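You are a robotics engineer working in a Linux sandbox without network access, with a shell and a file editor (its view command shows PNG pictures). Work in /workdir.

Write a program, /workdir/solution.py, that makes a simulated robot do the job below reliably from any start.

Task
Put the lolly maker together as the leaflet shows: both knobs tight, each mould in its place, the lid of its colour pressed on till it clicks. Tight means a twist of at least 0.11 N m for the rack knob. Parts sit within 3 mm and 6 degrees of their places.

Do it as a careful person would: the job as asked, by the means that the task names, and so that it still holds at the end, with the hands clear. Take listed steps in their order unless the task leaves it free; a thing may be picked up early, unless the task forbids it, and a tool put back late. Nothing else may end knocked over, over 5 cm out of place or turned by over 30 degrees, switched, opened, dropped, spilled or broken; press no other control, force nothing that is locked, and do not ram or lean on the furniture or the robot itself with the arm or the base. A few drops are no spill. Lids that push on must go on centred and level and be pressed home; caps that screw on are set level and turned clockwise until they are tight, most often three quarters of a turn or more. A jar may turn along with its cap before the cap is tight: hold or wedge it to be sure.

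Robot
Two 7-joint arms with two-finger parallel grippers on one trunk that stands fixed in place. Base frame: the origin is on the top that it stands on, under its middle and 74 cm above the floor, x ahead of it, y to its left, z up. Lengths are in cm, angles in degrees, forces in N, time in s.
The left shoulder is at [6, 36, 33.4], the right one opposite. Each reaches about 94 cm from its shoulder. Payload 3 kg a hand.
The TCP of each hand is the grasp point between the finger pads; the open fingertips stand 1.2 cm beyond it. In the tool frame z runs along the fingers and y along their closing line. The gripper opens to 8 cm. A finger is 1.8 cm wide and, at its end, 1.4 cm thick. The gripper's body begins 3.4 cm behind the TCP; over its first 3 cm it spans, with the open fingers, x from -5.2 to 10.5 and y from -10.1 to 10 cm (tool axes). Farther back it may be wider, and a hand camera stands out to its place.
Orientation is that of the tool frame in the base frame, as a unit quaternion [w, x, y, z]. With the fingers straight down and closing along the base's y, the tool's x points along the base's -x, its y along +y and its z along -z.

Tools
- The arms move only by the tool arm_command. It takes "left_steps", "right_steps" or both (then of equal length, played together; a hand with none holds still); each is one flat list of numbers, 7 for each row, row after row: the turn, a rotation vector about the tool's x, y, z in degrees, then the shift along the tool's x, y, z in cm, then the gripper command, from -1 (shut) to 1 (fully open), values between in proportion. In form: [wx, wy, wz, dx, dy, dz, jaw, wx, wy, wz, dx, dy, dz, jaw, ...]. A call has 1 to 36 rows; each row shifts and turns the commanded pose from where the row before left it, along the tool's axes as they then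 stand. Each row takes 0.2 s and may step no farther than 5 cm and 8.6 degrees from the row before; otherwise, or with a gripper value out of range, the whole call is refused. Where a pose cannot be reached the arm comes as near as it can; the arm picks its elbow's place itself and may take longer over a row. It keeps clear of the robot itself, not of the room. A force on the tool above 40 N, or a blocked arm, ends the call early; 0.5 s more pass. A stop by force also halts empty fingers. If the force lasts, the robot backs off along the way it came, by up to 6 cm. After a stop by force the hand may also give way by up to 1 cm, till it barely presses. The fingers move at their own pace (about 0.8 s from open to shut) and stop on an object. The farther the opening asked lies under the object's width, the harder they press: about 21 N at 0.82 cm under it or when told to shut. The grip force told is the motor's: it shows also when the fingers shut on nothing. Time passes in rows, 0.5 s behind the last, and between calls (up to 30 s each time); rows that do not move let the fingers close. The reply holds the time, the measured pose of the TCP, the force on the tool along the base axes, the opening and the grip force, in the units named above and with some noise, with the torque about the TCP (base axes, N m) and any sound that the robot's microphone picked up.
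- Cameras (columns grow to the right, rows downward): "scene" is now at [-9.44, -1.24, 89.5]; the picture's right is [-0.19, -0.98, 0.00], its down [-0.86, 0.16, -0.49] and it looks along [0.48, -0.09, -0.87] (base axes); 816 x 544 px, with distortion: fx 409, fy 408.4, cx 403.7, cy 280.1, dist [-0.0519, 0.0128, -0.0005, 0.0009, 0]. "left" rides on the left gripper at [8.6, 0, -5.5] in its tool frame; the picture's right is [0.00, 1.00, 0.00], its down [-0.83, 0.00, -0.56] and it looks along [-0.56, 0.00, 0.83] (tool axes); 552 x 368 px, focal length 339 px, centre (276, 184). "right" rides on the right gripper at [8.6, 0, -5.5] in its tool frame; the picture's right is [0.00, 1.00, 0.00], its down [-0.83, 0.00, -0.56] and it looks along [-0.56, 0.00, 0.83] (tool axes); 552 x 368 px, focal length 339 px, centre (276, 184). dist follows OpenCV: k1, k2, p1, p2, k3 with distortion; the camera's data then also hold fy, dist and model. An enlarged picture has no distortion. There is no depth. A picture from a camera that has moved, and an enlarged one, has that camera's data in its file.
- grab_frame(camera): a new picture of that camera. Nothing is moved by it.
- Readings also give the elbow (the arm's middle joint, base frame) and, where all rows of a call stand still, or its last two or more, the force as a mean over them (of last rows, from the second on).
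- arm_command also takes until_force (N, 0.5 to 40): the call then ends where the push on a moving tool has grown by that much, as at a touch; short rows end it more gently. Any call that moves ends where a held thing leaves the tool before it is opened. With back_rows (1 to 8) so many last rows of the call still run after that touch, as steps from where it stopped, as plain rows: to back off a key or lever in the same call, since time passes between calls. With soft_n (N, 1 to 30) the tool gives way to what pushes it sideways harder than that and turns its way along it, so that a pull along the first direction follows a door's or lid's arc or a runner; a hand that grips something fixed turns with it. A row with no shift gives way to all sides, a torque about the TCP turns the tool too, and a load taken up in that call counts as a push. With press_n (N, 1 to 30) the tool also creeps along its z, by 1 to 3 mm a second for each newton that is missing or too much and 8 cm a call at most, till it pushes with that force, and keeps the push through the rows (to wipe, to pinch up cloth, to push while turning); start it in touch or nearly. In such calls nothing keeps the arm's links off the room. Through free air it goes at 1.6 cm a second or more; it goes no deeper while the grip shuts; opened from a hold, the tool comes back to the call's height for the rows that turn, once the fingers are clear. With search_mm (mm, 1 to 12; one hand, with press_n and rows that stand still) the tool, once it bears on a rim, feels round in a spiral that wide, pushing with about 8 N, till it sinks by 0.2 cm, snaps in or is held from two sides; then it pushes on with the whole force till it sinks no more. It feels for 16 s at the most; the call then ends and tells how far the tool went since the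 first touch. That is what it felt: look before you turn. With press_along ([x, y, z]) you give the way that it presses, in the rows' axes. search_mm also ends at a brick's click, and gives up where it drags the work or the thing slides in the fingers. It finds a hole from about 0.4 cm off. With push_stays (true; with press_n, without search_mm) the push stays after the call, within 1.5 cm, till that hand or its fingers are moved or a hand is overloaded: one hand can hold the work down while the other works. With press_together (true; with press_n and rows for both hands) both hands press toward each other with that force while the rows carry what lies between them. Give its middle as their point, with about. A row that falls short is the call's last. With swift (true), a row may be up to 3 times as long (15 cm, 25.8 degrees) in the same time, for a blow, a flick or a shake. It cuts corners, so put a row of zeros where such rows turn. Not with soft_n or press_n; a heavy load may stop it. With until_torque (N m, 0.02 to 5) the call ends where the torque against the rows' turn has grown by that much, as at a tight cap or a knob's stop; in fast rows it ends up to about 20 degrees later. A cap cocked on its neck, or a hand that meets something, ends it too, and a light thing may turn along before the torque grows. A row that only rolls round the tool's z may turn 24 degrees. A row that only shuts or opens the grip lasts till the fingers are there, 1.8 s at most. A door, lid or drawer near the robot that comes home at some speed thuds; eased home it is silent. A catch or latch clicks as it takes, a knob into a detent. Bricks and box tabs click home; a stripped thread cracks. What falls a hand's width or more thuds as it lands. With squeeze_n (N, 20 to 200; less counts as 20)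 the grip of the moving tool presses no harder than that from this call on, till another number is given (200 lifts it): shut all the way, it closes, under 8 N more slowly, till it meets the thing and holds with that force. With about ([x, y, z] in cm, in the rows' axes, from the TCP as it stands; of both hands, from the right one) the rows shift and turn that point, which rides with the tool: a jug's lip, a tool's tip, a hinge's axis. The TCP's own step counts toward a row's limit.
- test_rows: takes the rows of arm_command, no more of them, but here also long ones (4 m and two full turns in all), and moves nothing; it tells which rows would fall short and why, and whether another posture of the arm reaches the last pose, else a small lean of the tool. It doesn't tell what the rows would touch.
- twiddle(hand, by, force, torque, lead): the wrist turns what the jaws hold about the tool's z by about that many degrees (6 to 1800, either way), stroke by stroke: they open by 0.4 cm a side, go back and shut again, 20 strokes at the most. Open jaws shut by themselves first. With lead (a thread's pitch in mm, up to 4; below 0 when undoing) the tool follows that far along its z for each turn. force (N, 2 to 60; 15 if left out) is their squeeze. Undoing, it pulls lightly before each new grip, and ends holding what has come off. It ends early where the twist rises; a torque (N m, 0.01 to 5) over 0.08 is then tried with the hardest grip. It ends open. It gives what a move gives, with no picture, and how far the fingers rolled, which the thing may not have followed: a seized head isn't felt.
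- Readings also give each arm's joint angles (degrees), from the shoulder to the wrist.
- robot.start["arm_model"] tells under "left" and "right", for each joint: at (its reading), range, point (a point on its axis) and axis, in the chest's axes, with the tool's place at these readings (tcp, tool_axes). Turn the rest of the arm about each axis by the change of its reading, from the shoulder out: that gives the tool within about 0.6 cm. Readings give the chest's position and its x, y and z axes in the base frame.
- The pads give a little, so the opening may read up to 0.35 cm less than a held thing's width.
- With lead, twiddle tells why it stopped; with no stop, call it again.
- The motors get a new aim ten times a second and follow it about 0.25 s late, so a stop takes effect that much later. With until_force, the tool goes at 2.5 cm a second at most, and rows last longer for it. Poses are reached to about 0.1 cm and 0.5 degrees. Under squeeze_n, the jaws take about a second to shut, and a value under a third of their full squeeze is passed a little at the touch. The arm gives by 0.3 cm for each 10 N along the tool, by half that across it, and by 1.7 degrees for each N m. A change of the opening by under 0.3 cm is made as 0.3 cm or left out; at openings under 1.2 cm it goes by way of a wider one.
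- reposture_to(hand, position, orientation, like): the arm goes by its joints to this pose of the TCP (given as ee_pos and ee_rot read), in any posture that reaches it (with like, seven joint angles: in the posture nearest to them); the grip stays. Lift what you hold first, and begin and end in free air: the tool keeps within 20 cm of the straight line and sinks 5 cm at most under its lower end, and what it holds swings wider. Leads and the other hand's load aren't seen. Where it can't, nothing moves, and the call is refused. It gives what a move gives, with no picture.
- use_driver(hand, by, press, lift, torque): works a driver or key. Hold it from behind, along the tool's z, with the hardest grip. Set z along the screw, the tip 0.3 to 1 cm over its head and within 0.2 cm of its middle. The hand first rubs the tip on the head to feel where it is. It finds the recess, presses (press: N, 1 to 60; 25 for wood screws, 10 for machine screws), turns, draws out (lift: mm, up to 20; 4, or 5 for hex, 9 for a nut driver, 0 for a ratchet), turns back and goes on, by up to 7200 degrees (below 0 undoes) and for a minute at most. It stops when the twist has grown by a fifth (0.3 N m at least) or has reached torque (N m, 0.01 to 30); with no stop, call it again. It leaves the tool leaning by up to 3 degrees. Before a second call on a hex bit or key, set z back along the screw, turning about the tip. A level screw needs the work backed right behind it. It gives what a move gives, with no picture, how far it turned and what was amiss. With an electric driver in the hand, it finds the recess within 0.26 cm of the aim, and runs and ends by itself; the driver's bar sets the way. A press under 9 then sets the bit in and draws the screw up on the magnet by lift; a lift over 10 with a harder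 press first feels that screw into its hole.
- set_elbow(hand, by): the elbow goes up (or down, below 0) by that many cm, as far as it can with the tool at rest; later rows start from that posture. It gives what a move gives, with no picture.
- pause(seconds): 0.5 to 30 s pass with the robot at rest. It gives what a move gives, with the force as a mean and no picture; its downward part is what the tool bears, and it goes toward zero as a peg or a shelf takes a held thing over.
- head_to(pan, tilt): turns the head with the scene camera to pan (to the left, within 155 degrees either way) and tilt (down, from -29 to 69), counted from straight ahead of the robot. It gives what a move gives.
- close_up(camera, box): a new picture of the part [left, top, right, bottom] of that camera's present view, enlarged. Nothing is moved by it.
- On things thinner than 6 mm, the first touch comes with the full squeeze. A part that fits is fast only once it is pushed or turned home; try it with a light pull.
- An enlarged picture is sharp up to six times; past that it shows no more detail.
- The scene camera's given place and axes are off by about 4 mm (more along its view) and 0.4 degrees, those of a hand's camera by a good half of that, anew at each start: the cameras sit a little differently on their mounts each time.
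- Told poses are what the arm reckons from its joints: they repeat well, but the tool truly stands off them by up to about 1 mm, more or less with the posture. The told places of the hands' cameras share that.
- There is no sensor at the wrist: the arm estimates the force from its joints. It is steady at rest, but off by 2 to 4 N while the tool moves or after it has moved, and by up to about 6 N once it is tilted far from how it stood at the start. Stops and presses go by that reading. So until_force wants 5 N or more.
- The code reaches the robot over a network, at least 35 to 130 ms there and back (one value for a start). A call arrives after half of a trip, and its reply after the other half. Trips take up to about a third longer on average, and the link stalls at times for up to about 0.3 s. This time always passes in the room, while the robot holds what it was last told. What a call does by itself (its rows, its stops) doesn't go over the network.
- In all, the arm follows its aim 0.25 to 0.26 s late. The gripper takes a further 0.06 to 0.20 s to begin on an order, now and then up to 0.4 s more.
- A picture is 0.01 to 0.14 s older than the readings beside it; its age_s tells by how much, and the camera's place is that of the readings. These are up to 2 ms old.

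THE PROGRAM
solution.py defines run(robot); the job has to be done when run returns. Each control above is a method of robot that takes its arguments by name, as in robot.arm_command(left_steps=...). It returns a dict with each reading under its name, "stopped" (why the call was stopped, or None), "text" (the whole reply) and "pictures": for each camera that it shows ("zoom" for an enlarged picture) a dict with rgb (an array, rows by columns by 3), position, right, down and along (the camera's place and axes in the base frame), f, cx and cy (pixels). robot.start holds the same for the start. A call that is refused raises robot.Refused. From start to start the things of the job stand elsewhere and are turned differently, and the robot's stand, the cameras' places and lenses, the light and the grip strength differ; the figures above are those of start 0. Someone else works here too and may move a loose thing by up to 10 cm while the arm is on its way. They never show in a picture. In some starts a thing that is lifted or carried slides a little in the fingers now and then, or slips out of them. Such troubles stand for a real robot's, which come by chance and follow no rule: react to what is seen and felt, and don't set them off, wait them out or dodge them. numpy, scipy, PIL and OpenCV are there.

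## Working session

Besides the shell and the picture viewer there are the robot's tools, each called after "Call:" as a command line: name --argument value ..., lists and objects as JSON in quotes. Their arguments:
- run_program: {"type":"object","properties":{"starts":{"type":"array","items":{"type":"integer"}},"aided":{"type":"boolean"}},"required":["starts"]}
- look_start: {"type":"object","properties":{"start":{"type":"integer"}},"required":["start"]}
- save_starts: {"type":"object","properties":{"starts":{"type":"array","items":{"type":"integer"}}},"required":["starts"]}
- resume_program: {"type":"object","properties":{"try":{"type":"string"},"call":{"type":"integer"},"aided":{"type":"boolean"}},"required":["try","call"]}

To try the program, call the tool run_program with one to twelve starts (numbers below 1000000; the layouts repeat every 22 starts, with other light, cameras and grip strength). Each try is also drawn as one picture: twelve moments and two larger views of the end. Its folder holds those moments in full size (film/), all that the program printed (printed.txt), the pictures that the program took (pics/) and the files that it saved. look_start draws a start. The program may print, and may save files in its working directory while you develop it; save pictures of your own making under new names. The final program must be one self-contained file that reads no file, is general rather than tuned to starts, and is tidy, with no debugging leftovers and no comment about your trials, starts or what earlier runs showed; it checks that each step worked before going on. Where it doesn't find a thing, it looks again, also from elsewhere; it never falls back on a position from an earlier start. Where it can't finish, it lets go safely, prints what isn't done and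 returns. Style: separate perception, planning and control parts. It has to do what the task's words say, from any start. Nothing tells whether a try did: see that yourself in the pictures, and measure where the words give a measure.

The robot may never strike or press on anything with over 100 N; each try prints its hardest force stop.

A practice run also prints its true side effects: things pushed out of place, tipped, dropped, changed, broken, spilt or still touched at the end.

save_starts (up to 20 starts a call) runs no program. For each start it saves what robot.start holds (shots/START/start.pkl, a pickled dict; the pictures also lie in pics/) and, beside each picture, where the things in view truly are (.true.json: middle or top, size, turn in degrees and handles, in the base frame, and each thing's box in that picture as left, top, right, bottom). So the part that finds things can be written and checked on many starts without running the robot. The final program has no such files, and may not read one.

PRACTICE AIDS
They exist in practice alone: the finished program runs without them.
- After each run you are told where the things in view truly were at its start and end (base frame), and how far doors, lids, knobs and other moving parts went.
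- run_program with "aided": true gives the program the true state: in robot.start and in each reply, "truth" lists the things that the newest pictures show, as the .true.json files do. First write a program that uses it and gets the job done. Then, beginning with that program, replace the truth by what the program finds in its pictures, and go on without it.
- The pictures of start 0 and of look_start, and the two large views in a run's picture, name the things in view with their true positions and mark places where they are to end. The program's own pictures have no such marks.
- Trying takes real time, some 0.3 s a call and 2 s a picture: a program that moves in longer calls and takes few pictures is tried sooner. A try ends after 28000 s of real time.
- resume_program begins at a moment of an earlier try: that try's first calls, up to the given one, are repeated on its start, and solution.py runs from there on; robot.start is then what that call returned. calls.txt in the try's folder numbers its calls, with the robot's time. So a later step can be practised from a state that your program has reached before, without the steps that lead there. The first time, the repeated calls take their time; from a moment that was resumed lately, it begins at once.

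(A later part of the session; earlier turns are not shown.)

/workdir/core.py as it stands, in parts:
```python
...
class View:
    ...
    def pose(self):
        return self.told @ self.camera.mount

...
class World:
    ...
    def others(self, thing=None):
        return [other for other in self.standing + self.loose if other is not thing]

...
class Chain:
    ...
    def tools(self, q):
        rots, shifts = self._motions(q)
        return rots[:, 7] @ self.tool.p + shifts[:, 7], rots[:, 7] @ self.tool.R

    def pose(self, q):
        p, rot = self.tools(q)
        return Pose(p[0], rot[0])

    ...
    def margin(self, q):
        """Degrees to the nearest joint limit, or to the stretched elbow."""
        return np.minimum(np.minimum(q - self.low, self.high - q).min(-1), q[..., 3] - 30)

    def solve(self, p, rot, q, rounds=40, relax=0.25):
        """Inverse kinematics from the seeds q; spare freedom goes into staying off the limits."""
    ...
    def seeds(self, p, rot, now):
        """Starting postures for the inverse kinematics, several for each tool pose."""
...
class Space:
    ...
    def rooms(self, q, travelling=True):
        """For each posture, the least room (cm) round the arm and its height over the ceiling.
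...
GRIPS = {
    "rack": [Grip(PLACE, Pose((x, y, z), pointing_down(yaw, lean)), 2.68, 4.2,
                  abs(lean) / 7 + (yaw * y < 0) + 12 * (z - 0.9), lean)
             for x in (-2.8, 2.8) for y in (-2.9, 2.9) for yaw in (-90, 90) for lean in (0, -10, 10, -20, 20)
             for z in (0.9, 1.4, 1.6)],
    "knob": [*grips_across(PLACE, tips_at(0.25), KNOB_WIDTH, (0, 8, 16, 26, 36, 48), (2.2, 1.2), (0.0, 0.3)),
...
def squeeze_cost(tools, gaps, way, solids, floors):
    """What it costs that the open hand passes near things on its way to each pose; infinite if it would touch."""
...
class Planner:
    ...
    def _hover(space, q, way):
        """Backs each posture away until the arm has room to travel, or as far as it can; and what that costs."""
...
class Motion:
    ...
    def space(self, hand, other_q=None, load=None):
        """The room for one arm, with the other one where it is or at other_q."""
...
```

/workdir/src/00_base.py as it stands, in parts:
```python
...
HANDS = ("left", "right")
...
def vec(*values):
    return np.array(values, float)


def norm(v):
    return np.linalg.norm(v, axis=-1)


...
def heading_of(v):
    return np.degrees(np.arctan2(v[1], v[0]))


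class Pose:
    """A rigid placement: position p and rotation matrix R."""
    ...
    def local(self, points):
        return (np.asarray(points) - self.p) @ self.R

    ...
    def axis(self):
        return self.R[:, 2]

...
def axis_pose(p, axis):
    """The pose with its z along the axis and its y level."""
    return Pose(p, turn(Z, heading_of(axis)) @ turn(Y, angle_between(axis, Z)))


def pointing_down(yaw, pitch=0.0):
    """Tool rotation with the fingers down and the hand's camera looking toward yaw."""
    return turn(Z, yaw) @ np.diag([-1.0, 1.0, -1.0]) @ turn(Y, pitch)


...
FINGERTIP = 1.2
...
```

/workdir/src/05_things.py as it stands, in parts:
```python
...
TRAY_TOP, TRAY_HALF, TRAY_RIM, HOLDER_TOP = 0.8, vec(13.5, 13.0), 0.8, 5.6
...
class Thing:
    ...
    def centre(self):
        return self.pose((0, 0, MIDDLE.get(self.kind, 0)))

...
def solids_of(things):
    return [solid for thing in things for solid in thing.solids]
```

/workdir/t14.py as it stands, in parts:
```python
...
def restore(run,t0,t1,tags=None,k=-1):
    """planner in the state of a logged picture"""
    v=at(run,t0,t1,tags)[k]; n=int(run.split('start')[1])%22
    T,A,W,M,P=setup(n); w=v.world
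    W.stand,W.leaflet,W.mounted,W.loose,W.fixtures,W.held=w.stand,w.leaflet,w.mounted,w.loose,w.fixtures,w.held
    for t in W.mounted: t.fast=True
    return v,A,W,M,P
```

View /workdir/runs/040_start209/film.png

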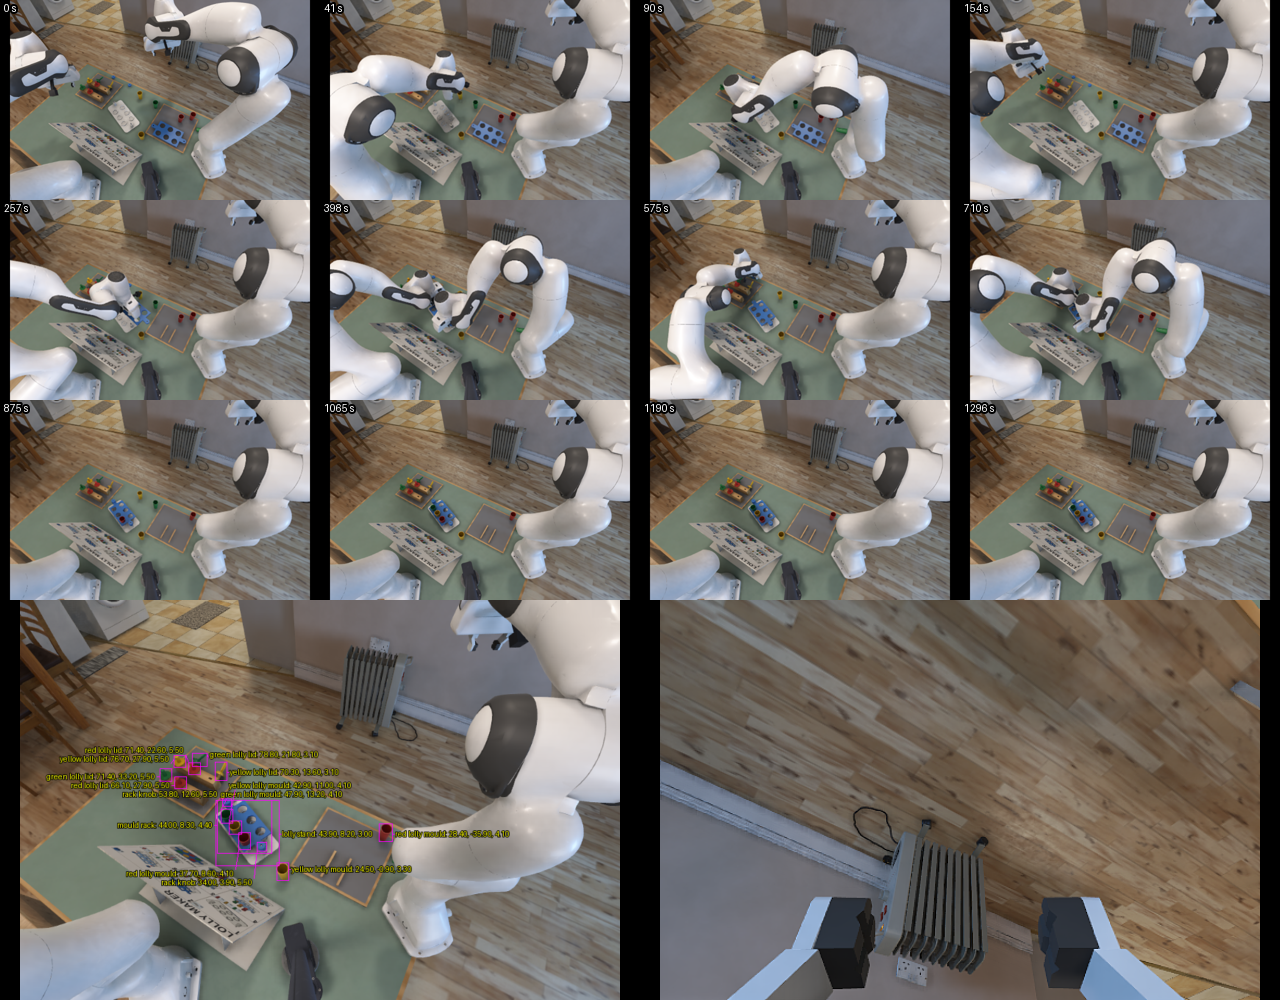

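```bash
cd /workdir && sed -n 453,549p runs/040_start209/log.txt | grep -v " stock \| large " | sed 's/-0\.0,/0,/g; s/, /,/g; s/   */ /g' | cut -c1-260; grep -n "green mould" runs/040_start209/log.txt | grep stock | tail -4 | cut -c1-200; cat t14.py; cat t10.py
```

```text
[963] STEP the green mould at the front left
[963] test right [19.39,-37.11,1.73] [-0.53,-0.43,-0.73] : row 1 (row 1: the arm would meet the robot's body; short by 1.2 cm and 1.0 degrees; no clear posture reaches the last pose from here; it does with the tool turned by [-9.0,12.0,0.0] degrees about the
[963] test right [19.39,-37.11,1.73] [-0.6,-0.31,-0.74] : row 1 (row 1: the arm would meet the robot's body; short by 2.5 cm and 2.0 degrees; no clear posture reaches the last pose from here; it does with the tool turned by [-12.0,6.0,7.0] degrees about the
[963] test right [19.39,-37.11,1.73] [-0.53,-0.43,-0.73] : row 1 (row 1: the arm would meet the robot's body; short by 1.2 cm and 1.0 degrees; no clear posture reaches the last pose from here; it does with the tool turned by [-9.0,12.0,0.0] degrees about the
[963] test right [19.39,-37.11,1.73] [-0.6,-0.31,-0.74] : row 1 (row 1: the arm would meet the robot's body; short by 2.5 cm and 2.0 degrees; no clear posture reaches the last pose from here; it does with the tool turned by [-12.0,6.0,7.0] degrees about the
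[963] test right [19.39,-37.11,1.73] [-0.53,-0.43,-0.73] : row 1 (row 1: the arm would meet the robot's body; short by 1.2 cm and 1.0 degrees; no clear posture reaches the last pose from here; it does with the tool turned by [-9.0,12.0,0.0] degrees about the
[963] test right [19.39,-37.11,1.73] [-0.6,-0.31,-0.74] : row 1 (row 1: the arm would meet the robot's body; short by 2.5 cm and 2.0 degrees; no clear posture reaches the last pose from here; it does with the tool turned by [-12.0,6.0,7.0] degrees about the
[963] pick green mould [18.39,-38.73,1.37] tilt 87.09 left move -115 3.1 5.63 cost 31.26 [26.89,48.21,49.41,104.29,-13.59,33.54,-68.54]
[983] confirm green mould [18.39,-38.73,1.37] shift 0.01 sup 1.0 1.0 share 0.91
[983] joint [18.4,-38.68,1.39] tilt 86.13 sup 1.0
[988] arm_command {'left hand out of reach,approached as far as the arm can': "row 9 (row 9: the arm would meet the robot's body; short by 0.4 cm and 0.0 degrees)"}
[989] arm_command {'left hand out of reach,approached as far as the arm can': "row 1 (row 1: the arm would meet the robot's body; short by 0.9 cm and 0.0 degrees)"}
[990] arm_command {'left hand out of reach,approached as far as the arm can': "row 1 (row 1: the arm would meet the robot's body; short by 1.0 cm and 0.0 degrees)"}
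[990] arm_command {'left hand out of reach,approached as far as the arm can': "row 1 (row 1: the arm would meet the robot's body; short by 1.0 cm and 0.0 degrees)"}
[991] arm_command {'left hand out of reach,approached as far as the arm can': "row 1 (row 1: the arm would meet the robot's body; short by 1.0 cm and 0.0 degrees)"}
[991] advance left short [-0.23,-0.44,-0.82] force [-1.4,2.2,0.7]
[991] TROUBLE the left hand is stopped on its way in 
[1009] stand [-0.03,-0.07,-0.0] 0.15 sup 0.92 0.63
[1009] mounted 6 loose 9
[1009] STEP the green mould at the front left
[1009] TROUBLE no mould for it is to be got at 
[1036] stand [0.0,-0.01,-0.0] 0.04 sup 0.92 0.63
[1036] mounted 6 loose 9
[1036] STEP the green mould at the front left
[1036] TROUBLE no mould for it is to be got at 
[1065] stand [-0.01,-0.01,-0.0] -0.01 sup 0.93 0.63
[1065] mounted 6 loose 9
[1065] STEP the green mould at the front left
[1065] test right [19.4,-37.24,1.44] [-0.04,-0.07,-1.0] : row 2 (row 2: joint 2,4 at its end (1 is at the shoulder); short by 22.4 cm and 39.0 degrees; no clear posture reaches the last pose from here)
[1065] test right [17.87,-39.72,2.0] [-0.08,0.37,-0.92] : row 2 (row 2: joint 2,4 at its end (1 is at the shoulder); short by 17.0 cm and 27.0 degrees; no clear posture reaches the last pose from here)
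[1065] test right [19.4,-37.24,1.44] [-0.04,-0.07,-1.0] : row 2 (row 2: joint 2,4 at its end (1 is at the shoulder); short by 22.4 cm and 39.0 degrees; no clear posture reaches the last pose from here)
[1065] test right [17.87,-39.72,2.0] [-0.08,0.37,-0.92] : row 2 (row 2: joint 2,4 at its end (1 is at the shoulder); short by 17.0 cm and 27.0 degrees; no clear posture reaches the last pose from here)
[1065] test right [19.4,-37.24,1.44] [-0.04,-0.07,-1.0] : row 2 (row 2: joint 2,4 at its end (1 is at the shoulder); short by 22.4 cm and 39.0 degrees; no clear posture reaches the last pose from here)
[1065] TROUBLE no mould for it is to be got at 
[1098] stand [-0.01,0,-0.0] 0.01 sup 0.92 0.63
[1098] mounted 6 loose 9
[1098] STEP the green mould at the front left
608:[1190]   stock green mould [18.57, -38.64, 1.2] tilt 80.41 head -121.96
630:[1221]   stock green mould [18.54, -38.59, 1.16] tilt 80.37 head -122.32
649:[1250]   stock green mould [18.56, -38.62, 1.29] tilt 80.86 head -121.65
670:[1282]   stock green mould [18.51, -38.62, 1.22] tilt 81.37 head -121.95
from t10 import *
def restore(run,t0,t1,tags=None,k=-1):
    """planner in the state of a logged picture"""
    v=at(run,t0,t1,tags)[k]; n=int(run.split('start')[1])%22
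    T,A,W,M,P=setup(n); w=v.world
    W.stand,W.leaflet,W.mounted,W.loose,W.fixtures,W.held=w.stand,w.leaflet,w.mounted,w.loose,w.fixtures,w.held
    for t in W.mounted: t.fast=True
    return v,A,W,M,P
from off import *
import core,mock,sys
TB=Table(load('runs/021_start0',[0])[1][0])
def setup(n):
    T=mock.layout(n); S=mock.Sim(n,T); A=Arms(S); W=World(); W.table=TB; W.leaflet,W.stand=T[:2]; W.fixtures=T[2:5]; W.loose=T[6:]; W.ceiling=CLUTTER_TOP; W.keep_out=[*TB.beyond(W.leaflet.pose.R[:,1]),LEAFLET_GUARD.moved(W.leaflet.pose)]
    M=Motion(A,W); P=Planner(M)
    for h in HANDS: A.reply[h+'_joint angles']=M.PARKED
    return T,A,W,M,P
def why(n,xy,alone=False):
    T,A,W,M,P=setup(n); t=min(W.loose,key=lambda t:norm(t.centre[:2]-xy))
    if alone: W.loose=[t]
    F=axis_pose(t.pose.p,t.pose.axis); G=[g for g in GRIPS[t.kind] if (F.R@g.tool.axis)[2]<-.62]; tools=[F@g.tool for g in G]; th=W.others()
    c=squeeze_cost(tools,[g.gap for g in G],Z,solids_of(x for x in th if x.kind!='tray'),solids_of(x for x in th if x.kind=='tray')); ok=np.flatnonzero(np.isfinite(c))
    print(n,t,t.centre,'tilt',round(t.pose.tilt),'head',round(heading_of(t.pose.axis)),len(G),'free',len(ok),sorted({(G[k].lean,G[k].width) for k in ok}))
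    for h in HANDS if len(ok) else ():
        sp=M.space(h,M.PARKED); p,r=np.array([tools[k].p for k in ok]),np.array([tools[k].R for k in ok]); sd=sp.chain.seeds(p,r,M.PARKED); i=np.repeat(np.arange(len(ok)),sd.shape[1])
        q,s=sp.chain.solve(p[i],r[i],sd.reshape(-1,7)); q,i=q[s],i[s]
        if len(q):
            room,mar=sp.rooms(q,False)[0],sp.chain.margin(q); k=np.argmax(np.minimum(room*2,mar)); print('  ',h,'ik',len(q),'best',G[ok[i[k]]].lean,q[k].round(),'room',room[k].round(1),'margin',mar[k].round(1),'hover',P._hover(sp,q[k:k+1],Z)[1])
    r=P.pick(t); print('   pick',r and (r.hand,r.grip.use,r.grip.lean,r.grip.width,round(r.cost,1),r.way.round(1),r.q.round()))
```

```bash
cd /workdir && cat > t40.py <<'EOF'
from t14 import *
v,A,W,M,P=restore('runs/040_start209',1000,1010)
print([ (str(t),t.centre.round(1),round(t.pose.tilt)) for t in W.loose if t.kind=='mould'], [(t.kind,t.pose.p.round(1),round(heading_of(t.pose.R[:,0]))) for t in W.fixtures])
t=min(W.loose,key=lambda t:norm(t.centre[:2]-(18.4,-38.7)))
print(t.pose.p,t.pose.axis,t.pose((0,0,6.6)))
for tr in W.fixtures:
    if tr.kind=='tray': print(tr.pose.local(np.array([t.pose.p,t.pose((0,0,6.6))])),TRAY_HALF)
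for alone in (False,True):
    if alone: W.loose=[t]
    F=axis_pose(t.pose.p,t.pose.axis); G=[g for g in GRIPS[t.kind] if (F.R@g.tool.axis)[2]<-.62]; tools=[F@g.tool for g in G]; th=W.others()
    c=squeeze_cost(tools,[g.gap for g in G],Z,solids_of(x for x in th if x.kind!='tray')+W.keep_out,solids_of(x for x in th if x.kind=='tray')); ok=np.flatnonzero(np.isfinite(c))
    print('alone',alone,len(G),'free',len(ok),sorted({(G[k].lean,G[k].width) for k in ok}))
    for h in HANDS:
        sp=M.space(h,M.PARKED); p,r=np.array([tools[k].p for k in ok]),np.array([tools[k].R for k in ok]); sd=sp.chain.seeds(p,r,M.PARKED); i=np.repeat(np.arange(len(ok)),sd.shape[1])
        q,s=sp.chain.solve(p[i],r[i],sd.reshape(-1,7)); q,i=q[s],i[s]
        room,mar=sp.rooms(q,False)[0],sp.chain.margin(q); seen=set()
        for k in np.argsort(-np.minimum(room*2,mar)):
            if i[k] in seen: continue
            seen.add(i[k]); g=G[ok[i[k]]]
            print('  ',h,g.lean,g.width,round(g.gap,1),tools[ok[i[k]]].axis.round(2),q[k].round(),'room',room[k].round(1),'margin',mar[k].round(1),'hover',P._hover(sp,q[k:k+1],Z)[1].round(1))
            if len(seen)>7: break
EOF
OMP_NUM_THREADS=1 python t40.py; sed -n 1,75p src/05_things.py; grep -n "HAND_BODY\|def finger_boxes\|def hand_boxes" -A6 src/00_base.py src/05_things.py | head -60
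```

```text
[('red mould', array([ 28.3, -35.9,   4. ]), 1), ('yellow mould', array([24.5, -0.9,  3.3]), 0), ('green mould', array([ 18.4, -38.7,   1.4]), 86)] [('holders', array([71.4, 22.6,  0. ]), 45), ('tray', array([71.4, 22.6,  0. ]), 45), ('tray', array([ 26.8, -21.9,   0. ]), 45)]
[ 20.14 -35.88   1.16] [-0.53 -0.85  0.07] [ 16.67 -41.48   1.61]
[[-77.6   -5.33   1.15]
 [-84.    -6.86   1.6 ]] [13.5 13. ]
[[-14.6   -5.19   1.15]
 [-21.01  -6.71   1.6 ]] [13.5 13. ]
alone False 714 free 56 [(-115, 3.1), (-100, 2.8), (-85, 2.8), (-85, 3.1), (-72, 3.1), (-60, 3.5), (-58, 3.1), (-58, 3.35), (-45, 3.1), (-45, 3.35), (-45, 3.5), (0.0, 6.6), (58, 3.1), (58, 3.35), (60, 3.5), (72, 3.1), (85, 2.8), (85, 3.1), (100, 2.8), (115, 3.1)]
   left -115 3.1 5.6 [-0.36 -0.31 -0.88] [ 43.  68.  41.  84. -19.  30. -66.] room -1.3 margin 31.4 hover [inf]
   left 115 3.1 5.6 [-0.36 -0.31 -0.88] [71. 57.  8. 83. 37. 33. 83.] room -4.0 margin 36.5 hover [inf]
   left -100 2.8 4.0 [-0.13 -0.2  -0.97] [ 71.  57.   9.  83.   4.  31. -50.] room -5.1 margin 42.4 hover [inf]
   left -100 2.8 5.0 [-0.13 -0.2  -0.97] [ 55.  62.  29.  82. -26.  34. -33.] room -5.1 margin 37.2 hover [inf]
   left 100 2.8 5.0 [-0.13 -0.2  -0.97] [  40.   74.   52.   79.  -58.   44. -199.] room -5.1 margin 9.8 hover [inf]
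   left 100 2.8 4.0 [-0.13 -0.2  -0.97] [  40.   74.   52.   79.  -58.   44. -199.] room -5.1 margin 9.8 hover [inf]
   left 0.0 6.6 8.0 [-0.04 -0.06 -1.  ] [  57.   66.   34.   70.  -36.   51. -116.] room -5.1 margin 32.7 hover [inf]
   left 0.0 6.6 8.0 [-0.25  0.08 -0.96] [  62.   74.   31.   50.  -18.   69. -130.] room -5.2 margin 19.6 hover [inf]
   right 0.0 6.6 8.0 [-0.04 -0.06 -1.  ] [ -10.   13.  -11.  171. -154.    3.  -15.] room 0.0 margin 2.9 hover [inf]
   right -45 3.5 6.8 [-0.03  0.67 -0.75] [ 40.  40. -61. 172.  82.  73. -21.] room -1.6 margin 1.6 hover [inf]
   right 100 2.8 5.0 [-0.13 -0.2  -0.97] [  49.   23.  -10.  170.  129.   -1. -148.] room -1.6 margin 4.4 hover [inf]
   right 100 2.8 4.0 [-0.13 -0.2  -0.97] [  49.   23.  -10.  170.  129.   -1. -148.] room -1.6 margin 4.4 hover [inf]
   right -100 2.8 4.0 [-0.13 -0.2  -0.97] [ 45.  24. -10. 168. 136.  -2.  21.] room -1.6 margin 6.3 hover [inf]
   right -100 2.8 5.0 [-0.13 -0.2  -0.97] [ 45.  24. -10. 168. 136.  -2.  21.] room -1.6 margin 6.3 hover [inf]
   right 0.0 6.6 8.0 [-0.25  0.08 -0.96] [-51.  29.  52. 169. 115. -20. -81.] room -2.0 margin 5.4 hover [inf]
   right -85 2.8 5.0 [ 0.01  0.02 -1.  ] [ -41.   17.   15.  171. -156.    7. -109.] room -3.5 margin 3.5 hover [inf]
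alone True 714 free 65 [(-115, 2.8), (-115, 3.1), (-100, 2.8), (-85, 2.8), (-85, 3.1), (-72, 3.1), (-60, 3.5), (-58, 3.1), (-58, 3.35), (-45, 3.1), (-45, 3.35), (-45, 3.5), (0.0, 6.6), (58, 3.1), (58, 3.35), (60, 3.5), (72, 3.1), (85, 2.8), (85, 3.1), (100, 2.8), (115, 2.8), (115, 3.1), (130, 2.8), (130, 3.1)]
   left -115 3.1 6.4 [-0.41 -0.24 -0.88] [ 44.  69.  41.  80. -16.  38. -80.] room -0.3 margin 30.2 hover [inf]
   left 130 3.1 5.6 [-0.53 -0.44 -0.72] [75. 58. -1. 82. 69. 44. 59.] room -1.0 margin 41.4 hover [inf]
   left -115 3.1 5.6 [-0.36 -0.31 -0.88] [ 43.  68.  41.  84. -19.  30. -66.] room -1.3 margin 31.4 hover [inf]
   left 130 2.8 5.0 [-0.36 -0.59 -0.72] [77. 55.  1. 87. 84. 29. 62.] room -2.9 margin 43.9 hover [inf]
   left 130 2.8 4.0 [-0.36 -0.59 -0.72] [  23.   93.   64.   88.  -73.   21. -205.] room -2.9 margin 4.0 hover [inf]
   left 115 3.1 6.4 [-0.41 -0.24 -0.88] [65. 59. 14. 79. 26. 39. 78.] room -3.4 margin 39.9 hover [inf]
   left -115 2.8 5.0 [-0.25 -0.41 -0.88] [ 63.  57.  19.  90.  21.  17. -71.] room -3.9 margin 42.2 hover [inf]
   left -115 2.8 4.0 [-0.25 -0.41 -0.88] [ 63.  57.  19.  90.  21.  17. -71.] room -3.9 margin 42.2 hover [inf]
   right 130 3.1 5.6 [-0.53 -0.44 -0.72] [-29.  19.  32. 169. -49.  46.  18.] room 2.5 margin 4.7 hover [inf]
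   right 130 2.8 5.0 [-0.36 -0.59 -0.72] [-19.  19.  29. 171. -60.  47.  15.] room 0.6 margin 3.2 hover [inf]
   right 130 2.8 4.0 [-0.36 -0.59 -0.72] [-19.  19.  29. 171. -60.  47.  15.] room 0.6 margin 3.2 hover [inf]
   right 0.0 6.6 8.0 [-0.04 -0.06 -1.  ] [ -10.   13.  -11.  171. -154.    3.  -15.] room 0.0 margin 2.9 hover [inf]
   right -45 3.5 6.8 [-0.03  0.67 -0.75] [ 40.  40. -61. 172.  82.  73. -21.] room -1.6 margin 1.6 hover [inf]
   right 100 2.8 4.0 [-0.13 -0.2  -0.97] [  49.   23.  -10.  170.  129.   -1. -148.] room -1.6 margin 4.4 hover [inf]
   right 100 2.8 5.0 [-0.13 -0.2  -0.97] [  49.   23.  -10.  170.  129.   -1. -148.] room -1.6 margin 4.4 hover [inf]
   right -100 2.8 4.0 [-0.13 -0.2  -0.97] [ 45.  24. -10. 168. 136.  -2.  21.] room -1.6 margin 6.3 hover [inf]


# The things of the job, each in its own frame.
HOME = Pose()
COLOURS = ("red", "yellow", "green")
PLATE_TOP, POST_TOP, STUD_TOP, RACK_THICK = 0.8, 4.0, 6.0, 0.8
RACK_TOP = POST_TOP + RACK_THICK
STUDS = [(-10.8, 0.0), (10.8, 0.0)]
SEATS = [(x, y) for y in (2.9, -2.9) for x in (-5.6, 0.0, 5.6)]
BORE = 1.66
MOULD_HEIGHT, HANDLE_TOP, STICK_END = 6.6, 3.4, -4.8
KNOB_HEIGHT, KNOB_CHAMFER, KNOB_HOLE, KNOB_COUNTERSINK = 1.5, 0.3, 0.31, 0.1
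THREAD_START, KNOB_LOWEST = 0.6, -0.4    # how high over the rack a knob looks before it is turned, and if upside down
KNOB_WIDTH, KNOB_FLATS, KNOB_FACET = 2.64, 2.44, 45    # across its corners, across its flats, degrees between flats
TRAY_TOP, TRAY_HALF, TRAY_RIM, HOLDER_TOP = 0.8, vec(13.5, 13.0), 0.8, 5.6
CLUTTER_TOP = HOLDER_TOP + HANDLE_TOP + 0.8
LEAFLET_SIZE, LEAFLET_LEAN = (42.0, 29.7), 30.0
LEAFLET_FACE = Pose((0, 0, 0.5), turn(X, 90 - LEAFLET_LEAN))
LEAFLET_GUARD = box_between((-22.5, 22, -1.9), (22.5, 31.2, 1.5)).moved(LEAFLET_FACE)    # extra room round its top


def upright_at(x, y):
    return Pose((x, y, 0))


SOLIDS = {
    "mould": [Cone(HOME, 0, 1.29, MOULD_HEIGHT, 1.8)],
    "lid": [Cone(HOME, 0.4, 0.73, HANDLE_TOP, 0.73), Cone(HOME, 0, 2.1, 0.4, 2.1), Cone(HOME, -0.6, 1.42, 0, 1.52),
            box_between((-0.5, -0.2, STICK_END), (0.5, 0.2, -0.6))],
    "knob": [Cone(HOME, KNOB_CHAMFER, 1.31, KNOB_HEIGHT, 1.31), Cone(HOME, 0, 0.5, KNOB_CHAMFER, 1.31)],
    "rack": [box_between((-8.4, -5.4, 0), (8.4, 5.4, RACK_THICK)),
             box_between((-10.8, -1.2, 0), (10.8, 1.2, RACK_THICK)),
             *(Cone(upright_at(*at), 0, 1.34, RACK_THICK, 1.34) for at in STUDS)],
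    "stand": [box_between((-12.5, -5.8, 0), (12.5, 5.8, PLATE_TOP)),
              *(Cone(upright_at(*at), PLATE_TOP, 1.1, POST_TOP, 0.9) for at in STUDS),
              *(Cone(upright_at(*at), POST_TOP, 0.3, STUD_TOP, 0.3) for at in STUDS)],
    "tray": [box_between((*-TRAY_HALF, 0), (*TRAY_HALF, TRAY_TOP))],
    "holders": [box_between((-10.0, y - 1.6, TRAY_TOP), (10.0, y + 1.6, HOLDER_TOP)) for y in (0.0, 7.5)],
    "leaflet": [box_between((-21.0, 0, -0.4), (21.0, 29.7, 0)).moved(LEAFLET_FACE),
                box_between((-21.0, 0, 0), (21.0, 18.8, 0.5)), box_between((-15.0, 8.0, 0), (15.0, 17.0, 14.0))],
}
SKIN = {kind: np.vstack([solid.surface(0.6) for solid in SOLIDS[kind]]) for kind in ("mould", "lid", "knob", "rack")}
MIDDLE = {"mould": MOULD_HEIGHT / 2, "lid": -0.7, "knob": KNOB_HEIGHT / 2}


@dataclass(eq=False)
class Thing:
    kind: str
    colour: str
    pose: Pose
    views: tuple = ()    # the views in which it was found
    fast: bool = False    # screwed tight, or clicked on

    @property
    def solids(self):
        return [solid.moved(self.pose) for solid in SOLIDS[self.kind]]

    @property
    def centre(self):
        return self.pose((0, 0, MIDDLE.get(self.kind, 0)))

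    def at(self, pose):
        return replace(self, pose=pose)

    def __str__(self):
        return f"{self.colour} {self.kind}" if self.colour in COLOURS else self.kind


def turned_over(knob):
    """The knob the other way up, with its ribbed band where it was."""
    return knob.at(knob.pose @ Pose((0, 0, KNOB_HEIGHT + KNOB_CHAMFER), turn(X, 180)))


def solids_of(things):
    return [solid for thing in things for solid in thing.solids]
src/00_base.py:204:HAND_BODY = [
src/00_base.py-205-    box_between((-2.0, -10.1, -3.4), (2.0, 10.1, -12.0)),
src/00_base.py-206-    box_between((-5.2, -1.5, -4.5), (-2.0, 1.5, -8.1)),
src/00_base.py-207-    Box(Pose((8.9, 0, -6.75), turn(Y, -CAMERA_PITCH)), (1.2, 1.5, 1.2)),
src/00_base.py-208-    Box(Pose((5.1, 0, -8.4), turn(Y, -22)), (3.0, 0.5, 0.5)),
src/00_base.py-209-]
src/00_base.py-210-
--
src/00_base.py:212:def finger_boxes(gap):
src/00_base.py-213-    return [box_between((-x, side * (gap / 2 + inner), z0), (x, side * (gap / 2 + outer), z1))
src/00_base.py-214-            for side in (-1, 1)
src/00_base.py-215-            for x, inner, outer, z0, z1 in ((0.9, 0.0, 1.45, FINGERTIP, -0.6),
src/00_base.py-216-                                            (1.0, 0.8, 1.95, -0.75, -1.5),
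src/00_base.py-217-                                            (1.05, 1.1, 2.55, -1.7, -3.4))]
src/00_base.py-218-
--
src/00_base.py:220:def hand_boxes(tool, gap, body=True):
src/00_base.py:221:    return [box.moved(tool) for box in finger_boxes(gap) + HAND_BODY * body]
```

```bash
cd /workdir && cat > t41.py <<'EOF'
from t14 import *
v,A,W,M,P=restore('runs/040_start209',1000,1010)
t=min(W.loose,key=lambda t:norm(t.centre[:2]-(18.4,-38.7)))
def family(t):
    out=[]
    ax=t.pose.axis; h=heading_of(ax)
    # level closing line, any yaw, any lean
    for site in (1.8,2.6,3.3,4.4):
      for skew in (-60,-45,-32,-20,0,20,32,45,60,70,80,90,100,110):
        if abs(skew)>60 and site!=3.3: continue
        for lean in (-50,-40,-30,-15,0,15,30,40,50):
          for flip in (0,180):
            for tip in (0.2,0.6,1.0):
                R=pointing_down(h+skew+flip,lean)
                c=t.pose((0,0,site)); low=FINGERTIP*np.cos(np.radians(lean))+0.9*abs(np.sin(np.radians(lean)))
                p=vec(c[0],c[1],tip+low)
                # keep pad over the axis
                p=p-0.5*R[:,2]*(1,1,0)
                gap=min(8,3.2/np.cos(np.radians(min(abs(skew),70)))+1.8*np.tan(np.radians(min(abs(skew),70)))+1.2)
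                out.append(((site,skew,lean,flip,tip),Pose(p,R),gap))
    return out
for alone in (False,True):
    if alone: W.loose=[t]
    G=family(t); tools=[g[1] for g in G]; th=W.others()
    c=np.concatenate([squeeze_cost(tools[k:k+200],[g[2] for g in G[k:k+200]],Z,solids_of(x for x in th if x.kind!='tray')+W.keep_out,solids_of(x for x in th if x.kind=='tray')) for k in range(0,len(G),200)]); ok=np.flatnonzero(np.isfinite(c))
    print('alone',alone,len(G),'free',len(ok))
    for h in HANDS:
        sp=M.space(h,M.PARKED); p,r=np.array([tools[k].p for k in ok]),np.array([tools[k].R for k in ok]); sd=sp.chain.seeds(p,r,M.PARKED); i=np.repeat(np.arange(len(ok)),sd.shape[1])
        q,s=sp.chain.solve(p[i],r[i],sd.reshape(-1,7)); q,i=q[s],i[s]
        room,mar=np.concatenate([sp.rooms(q[k:k+300],False)[0] for k in range(0,len(q),300)]),sp.chain.margin(q); seen=set()
        for k in np.argsort(-np.minimum(room*2,mar)):
            g=G[ok[i[k]]]
            if g[0][1:4] in seen: continue
            seen.add(g[0][1:4])
            print('  ',h,g[0],round(g[2],1),tools[ok[i[k]]].axis.round(2),q[k].round(),'room',room[k].round(1),'margin',mar[k].round(1),'sq',c[ok[i[k]]].round(1),'hover',P._hover(sp,q[k:k+1],Z)[1].round(1))
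            if len(seen)>9: break
EOF
OMP_NUM_THREADS=1 python t41.py; grep -n "def pointing_down" -A6 src/00_base.py
```

```text
alone False 2214 free 666
   left (1.8, -20, -30, 0, 0.2) 5.3 [-0.39 -0.31 -0.87] [ 55.  61.  27.  83.  11.  30. -84.] room -1.2 margin 37.8 sq 1.1 hover [inf]
   left (2.6, -20, 40, 180, 1.0) 5.3 [-0.5  -0.4  -0.77] [58. 60. 23. 82. 36. 33. 76.] room -1.8 margin 38.9 sq 4.1 hover [inf]
   left (1.8, -20, -15, 0, 1.0) 5.3 [-0.2  -0.16 -0.97] [ 52.  64.  34.  79. -24.  40. -56.] room -2.2 margin 35.2 sq 1.0 hover [inf]
   left (4.4, -20, 50, 180, 0.6) 5.3 [-0.6  -0.47 -0.64] [60. 63. 21. 77. 52. 38. 64.] room -2.7 margin 35.6 sq 3.1 hover [inf]
   left (1.8, -20, 30, 180, 0.2) 5.3 [-0.39 -0.31 -0.87] [70. 57.  9. 82. 37. 35. 82.] room -3.5 margin 36.8 sq 1.1 hover [inf]
   left (4.4, -45, 30, 180, 1.0) 7.5 [-0.49 -0.11 -0.87] [66. 68. 15. 60. 19. 57. 74.] room -3.6 margin 30.3 sq 1.3 hover [inf]
   left (4.4, -32, 30, 180, 0.2) 6.1 [-0.45 -0.22 -0.87] [67. 64. 13. 70. 26. 45. 81.] room -3.8 margin 35.0 sq 2.1 hover [inf]
   left (2.6, 0, -30, 0, 1.0) 4.4 [-0.26 -0.43 -0.87] [ 46.  65.  37.  89. -24.  17. -41.] room -4.5 margin 34.1 sq 3.2 hover [inf]
   left (2.6, 0, 30, 180, 1.0) 4.4 [-0.26 -0.43 -0.87] [  32.   80.   57.   85.  -63.   30. -201.] room -4.5 margin 8.0 sq 3.2 hover [inf]
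   left (3.3, 110, -15, 180, 1.0) 8 [-0.25  0.05 -0.97] [  61.   73.   31.   54.  -18.   65. -109.] room -4.8 margin 24.3 sq 2.5 hover [inf]
   right (3.3, 80, -15, 180, 1.0) 8 [-0.19  0.17 -0.97] [ -16.   23.  -25.  168. -124.  -12.  -55.] room 1.6 margin 6.2 sq 3.5 hover [7.4]
   right (3.3, 110, 40, 0, 1.0) 8 [-0.63  0.13 -0.77] [ 69.  31. -58. 170.  50.  51. -35.] room 1.3 margin 4.4 sq 3.0 hover [inf]
   right (1.8, -20, -15, 0, 0.2) 5.3 [-0.2  -0.16 -0.97] [ 20.  23.  10. 169. 119.  -7.  53.] room 1.3 margin 5.1 sq 1.0 hover [inf]
   right (3.3, 110, -40, 180, 1.0) 8 [-0.63  0.13 -0.77] [-101.   40.   61.  168.  -59.   59. -140.] room 0.8 margin 5.6 sq 3.0 hover [inf]
   right (4.4, 45, 50, 0, 0.2) 7.5 [-0.18  0.75 -0.64] [-23.  19. -15. 169.  47.  48. -12.] room 0.6 margin 5.0 sq 1.0 hover [inf]
   right (3.3, -20, 40, 180, 0.2) 5.3 [-0.5  -0.4  -0.77] [-44.  19.  38. 172. -59.  45.  19.] room 0.5 margin 2.1 sq 1.9 hover [inf]
   right (4.4, 45, 40, 0, 0.2) 7.5 [-0.15  0.63 -0.77] [ 23.  23. -47. 172.  69.  51. -21.] room 0.4 margin 1.5 sq 1.2 hover [inf]
   right (2.6, -20, 15, 180, 0.2) 5.3 [-0.2  -0.16 -0.97] [  23.   23.    6.  169.  121.   -5. -130.] room 0.2 margin 4.7 sq 1.3 hover [inf]
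   right (4.4, -20, 50, 180, 1.0) 5.3 [-0.6  -0.47 -0.64] [ 93.  40. -51. 170.  38.  46. -46.] room 0.2 margin 4.2 sq 1.6 hover [inf]
   right (3.3, 80, 0, 180, 1.0) 8 [ 0.  0. -1.] [ -39.   15.   10.  171. -157.    6.  -11.] room 0.1 margin 2.6 sq 1.5 hover [inf]
alone True 2214 free 1069
   left (1.8, -45, 50, 180, 1.0) 7.5 [-0.75 -0.18 -0.64] [68. 70.  1. 59. 52. 71. 56.] room 0.3 margin 28.6 sq 2.1 hover [inf]
   left (1.8, -32, 50, 180, 0.6) 6.1 [-0.69 -0.34 -0.64] [70. 63.  1. 72. 62. 59. 55.] room -0.0 margin 36.2 sq 1.6 hover [inf]
   left (1.8, -45, -30, 0, 1.0) 7.5 [-0.49 -0.11 -0.87] [ 48.  71.  40.  69. -10.  52. -95.] room -0.2 margin 28.1 sq 4.7 hover [inf]
   left (1.8, -32, -30, 0, 0.2) 6.1 [-0.45 -0.22 -0.87] [ 45.  70.  41.  77. -12.  41. -82.] room -0.3 margin 29.2 sq 1.9 hover [inf]
   left (1.8, -20, 50, 180, 0.6) 5.3 [-0.6  -0.47 -0.64] [60. 60. 17. 82. 58. 40. 59.] room -1.0 margin 39.1 sq 0.9 hover [inf]
   left (1.8, -20, 40, 180, 0.2) 5.3 [-0.5  -0.4  -0.77] [59. 60. 20. 83. 40. 33. 73.] room -1.1 margin 39.3 sq 1.2 hover [inf]
   left (1.8, -32, 40, 180, 0.6) 6.1 [-0.58 -0.28 -0.77] [65. 61. 12. 75. 42. 48. 66.] room -1.2 margin 37.9 sq 2.0 hover [inf]
   left (1.8, -20, -30, 0, 0.2) 5.3 [-0.39 -0.31 -0.87] [ 55.  61.  27.  83.  11.  30. -84.] room -1.2 margin 37.8 sq 1.1 hover [inf]
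   left (3.3, -60, -30, 0, 1.0) 8 [-0.5   0.02 -0.87] [  59.   77.   33.   48.   -5.   69. -109.] room -1.3 margin 18.1 sq 3.7 hover [inf]
   left (1.8, -45, 40, 180, 1.0) 7.5 [-0.63 -0.15 -0.77] [73. 66. -3. 63. 48. 65. 58.] room -1.5 margin 33.4 sq 3.4 hover [inf]
   right (1.8, -45, 50, 180, 1.0) 7.5 [-0.75 -0.18 -0.64] [  5.  17.  -3. 166. -10.  47.  -0.] room 3.8 margin 8.2 sq 2.1 hover [1.7]
   right (1.8, -32, 50, 180, 0.6) 6.1 [-0.69 -0.34 -0.64] [ 65.  27. -41. 167.  16.  45. -25.] room 3.5 margin 7.5 sq 1.6 hover [1.7]
   right (3.3, -60, 50, 180, 0.6) 8 [-0.77  0.02 -0.64] [ -6.  18.  -1. 166.  -5.  46.  -0.] room 3.3 margin 7.9 sq 2.9 hover [1.8]
   right (3.3, 90, 50, 0, 1.0) 8 [-0.65  0.4  -0.64] [-18.  17.  -2. 167.  13.  47.  -2.] room 3.3 margin 7.4 sq 0.7 hover [2.1]
   right (3.3, 100, 50, 0, 1.0) 8 [-0.71  0.28 -0.64] [ 36.  25. -41. 165.  32.  53. -20.] room 3.3 margin 9.3 sq 1.2 hover [1.6]
   right (3.3, 110, 50, 0, 1.0) 8 [-0.75  0.16 -0.64] [-41.  19.  23. 166. -14.  48.  10.] room 3.3 margin 8.1 sq 3.0 hover [1.7]
   right (3.3, 80, 50, 0, 1.0) 8 [-0.57  0.51 -0.64] [-19.  17.  -5. 167.  20.  47.  -3.] room 3.1 margin 6.9 sq 1.1 hover [8.3]
   right (1.8, -20, 50, 180, 0.6) 5.3 [-0.6  -0.47 -0.64] [ 76.  29. -44. 168.  16.  43. -28.] room 2.5 margin 5.8 sq 0.9 hover [inf]
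   right (3.3, 70, 50, 0, 1.0) 8 [-0.47  0.6  -0.64] [-15.  17. -11. 168.  30.  48.  -7.] room 2.3 margin 6.3 sq 2.3 hover [inf]
   right (1.8, -32, 40, 180, 0.2) 6.1 [-0.58 -0.28 -0.77] [ 91.  37. -54. 170.  50.  45. -48.] room 2.2 margin 4.1 sq 2.2 hover [inf]
113:def pointing_down(yaw, pitch=0.0):
114-    """Tool rotation with the fingers down and the hand's camera looking toward yaw."""
115-    return turn(Z, yaw) @ np.diag([-1.0, 1.0, -1.0]) @ turn(Y, pitch)
116-
117-
118-class Solid:
119-    @cached_property
```

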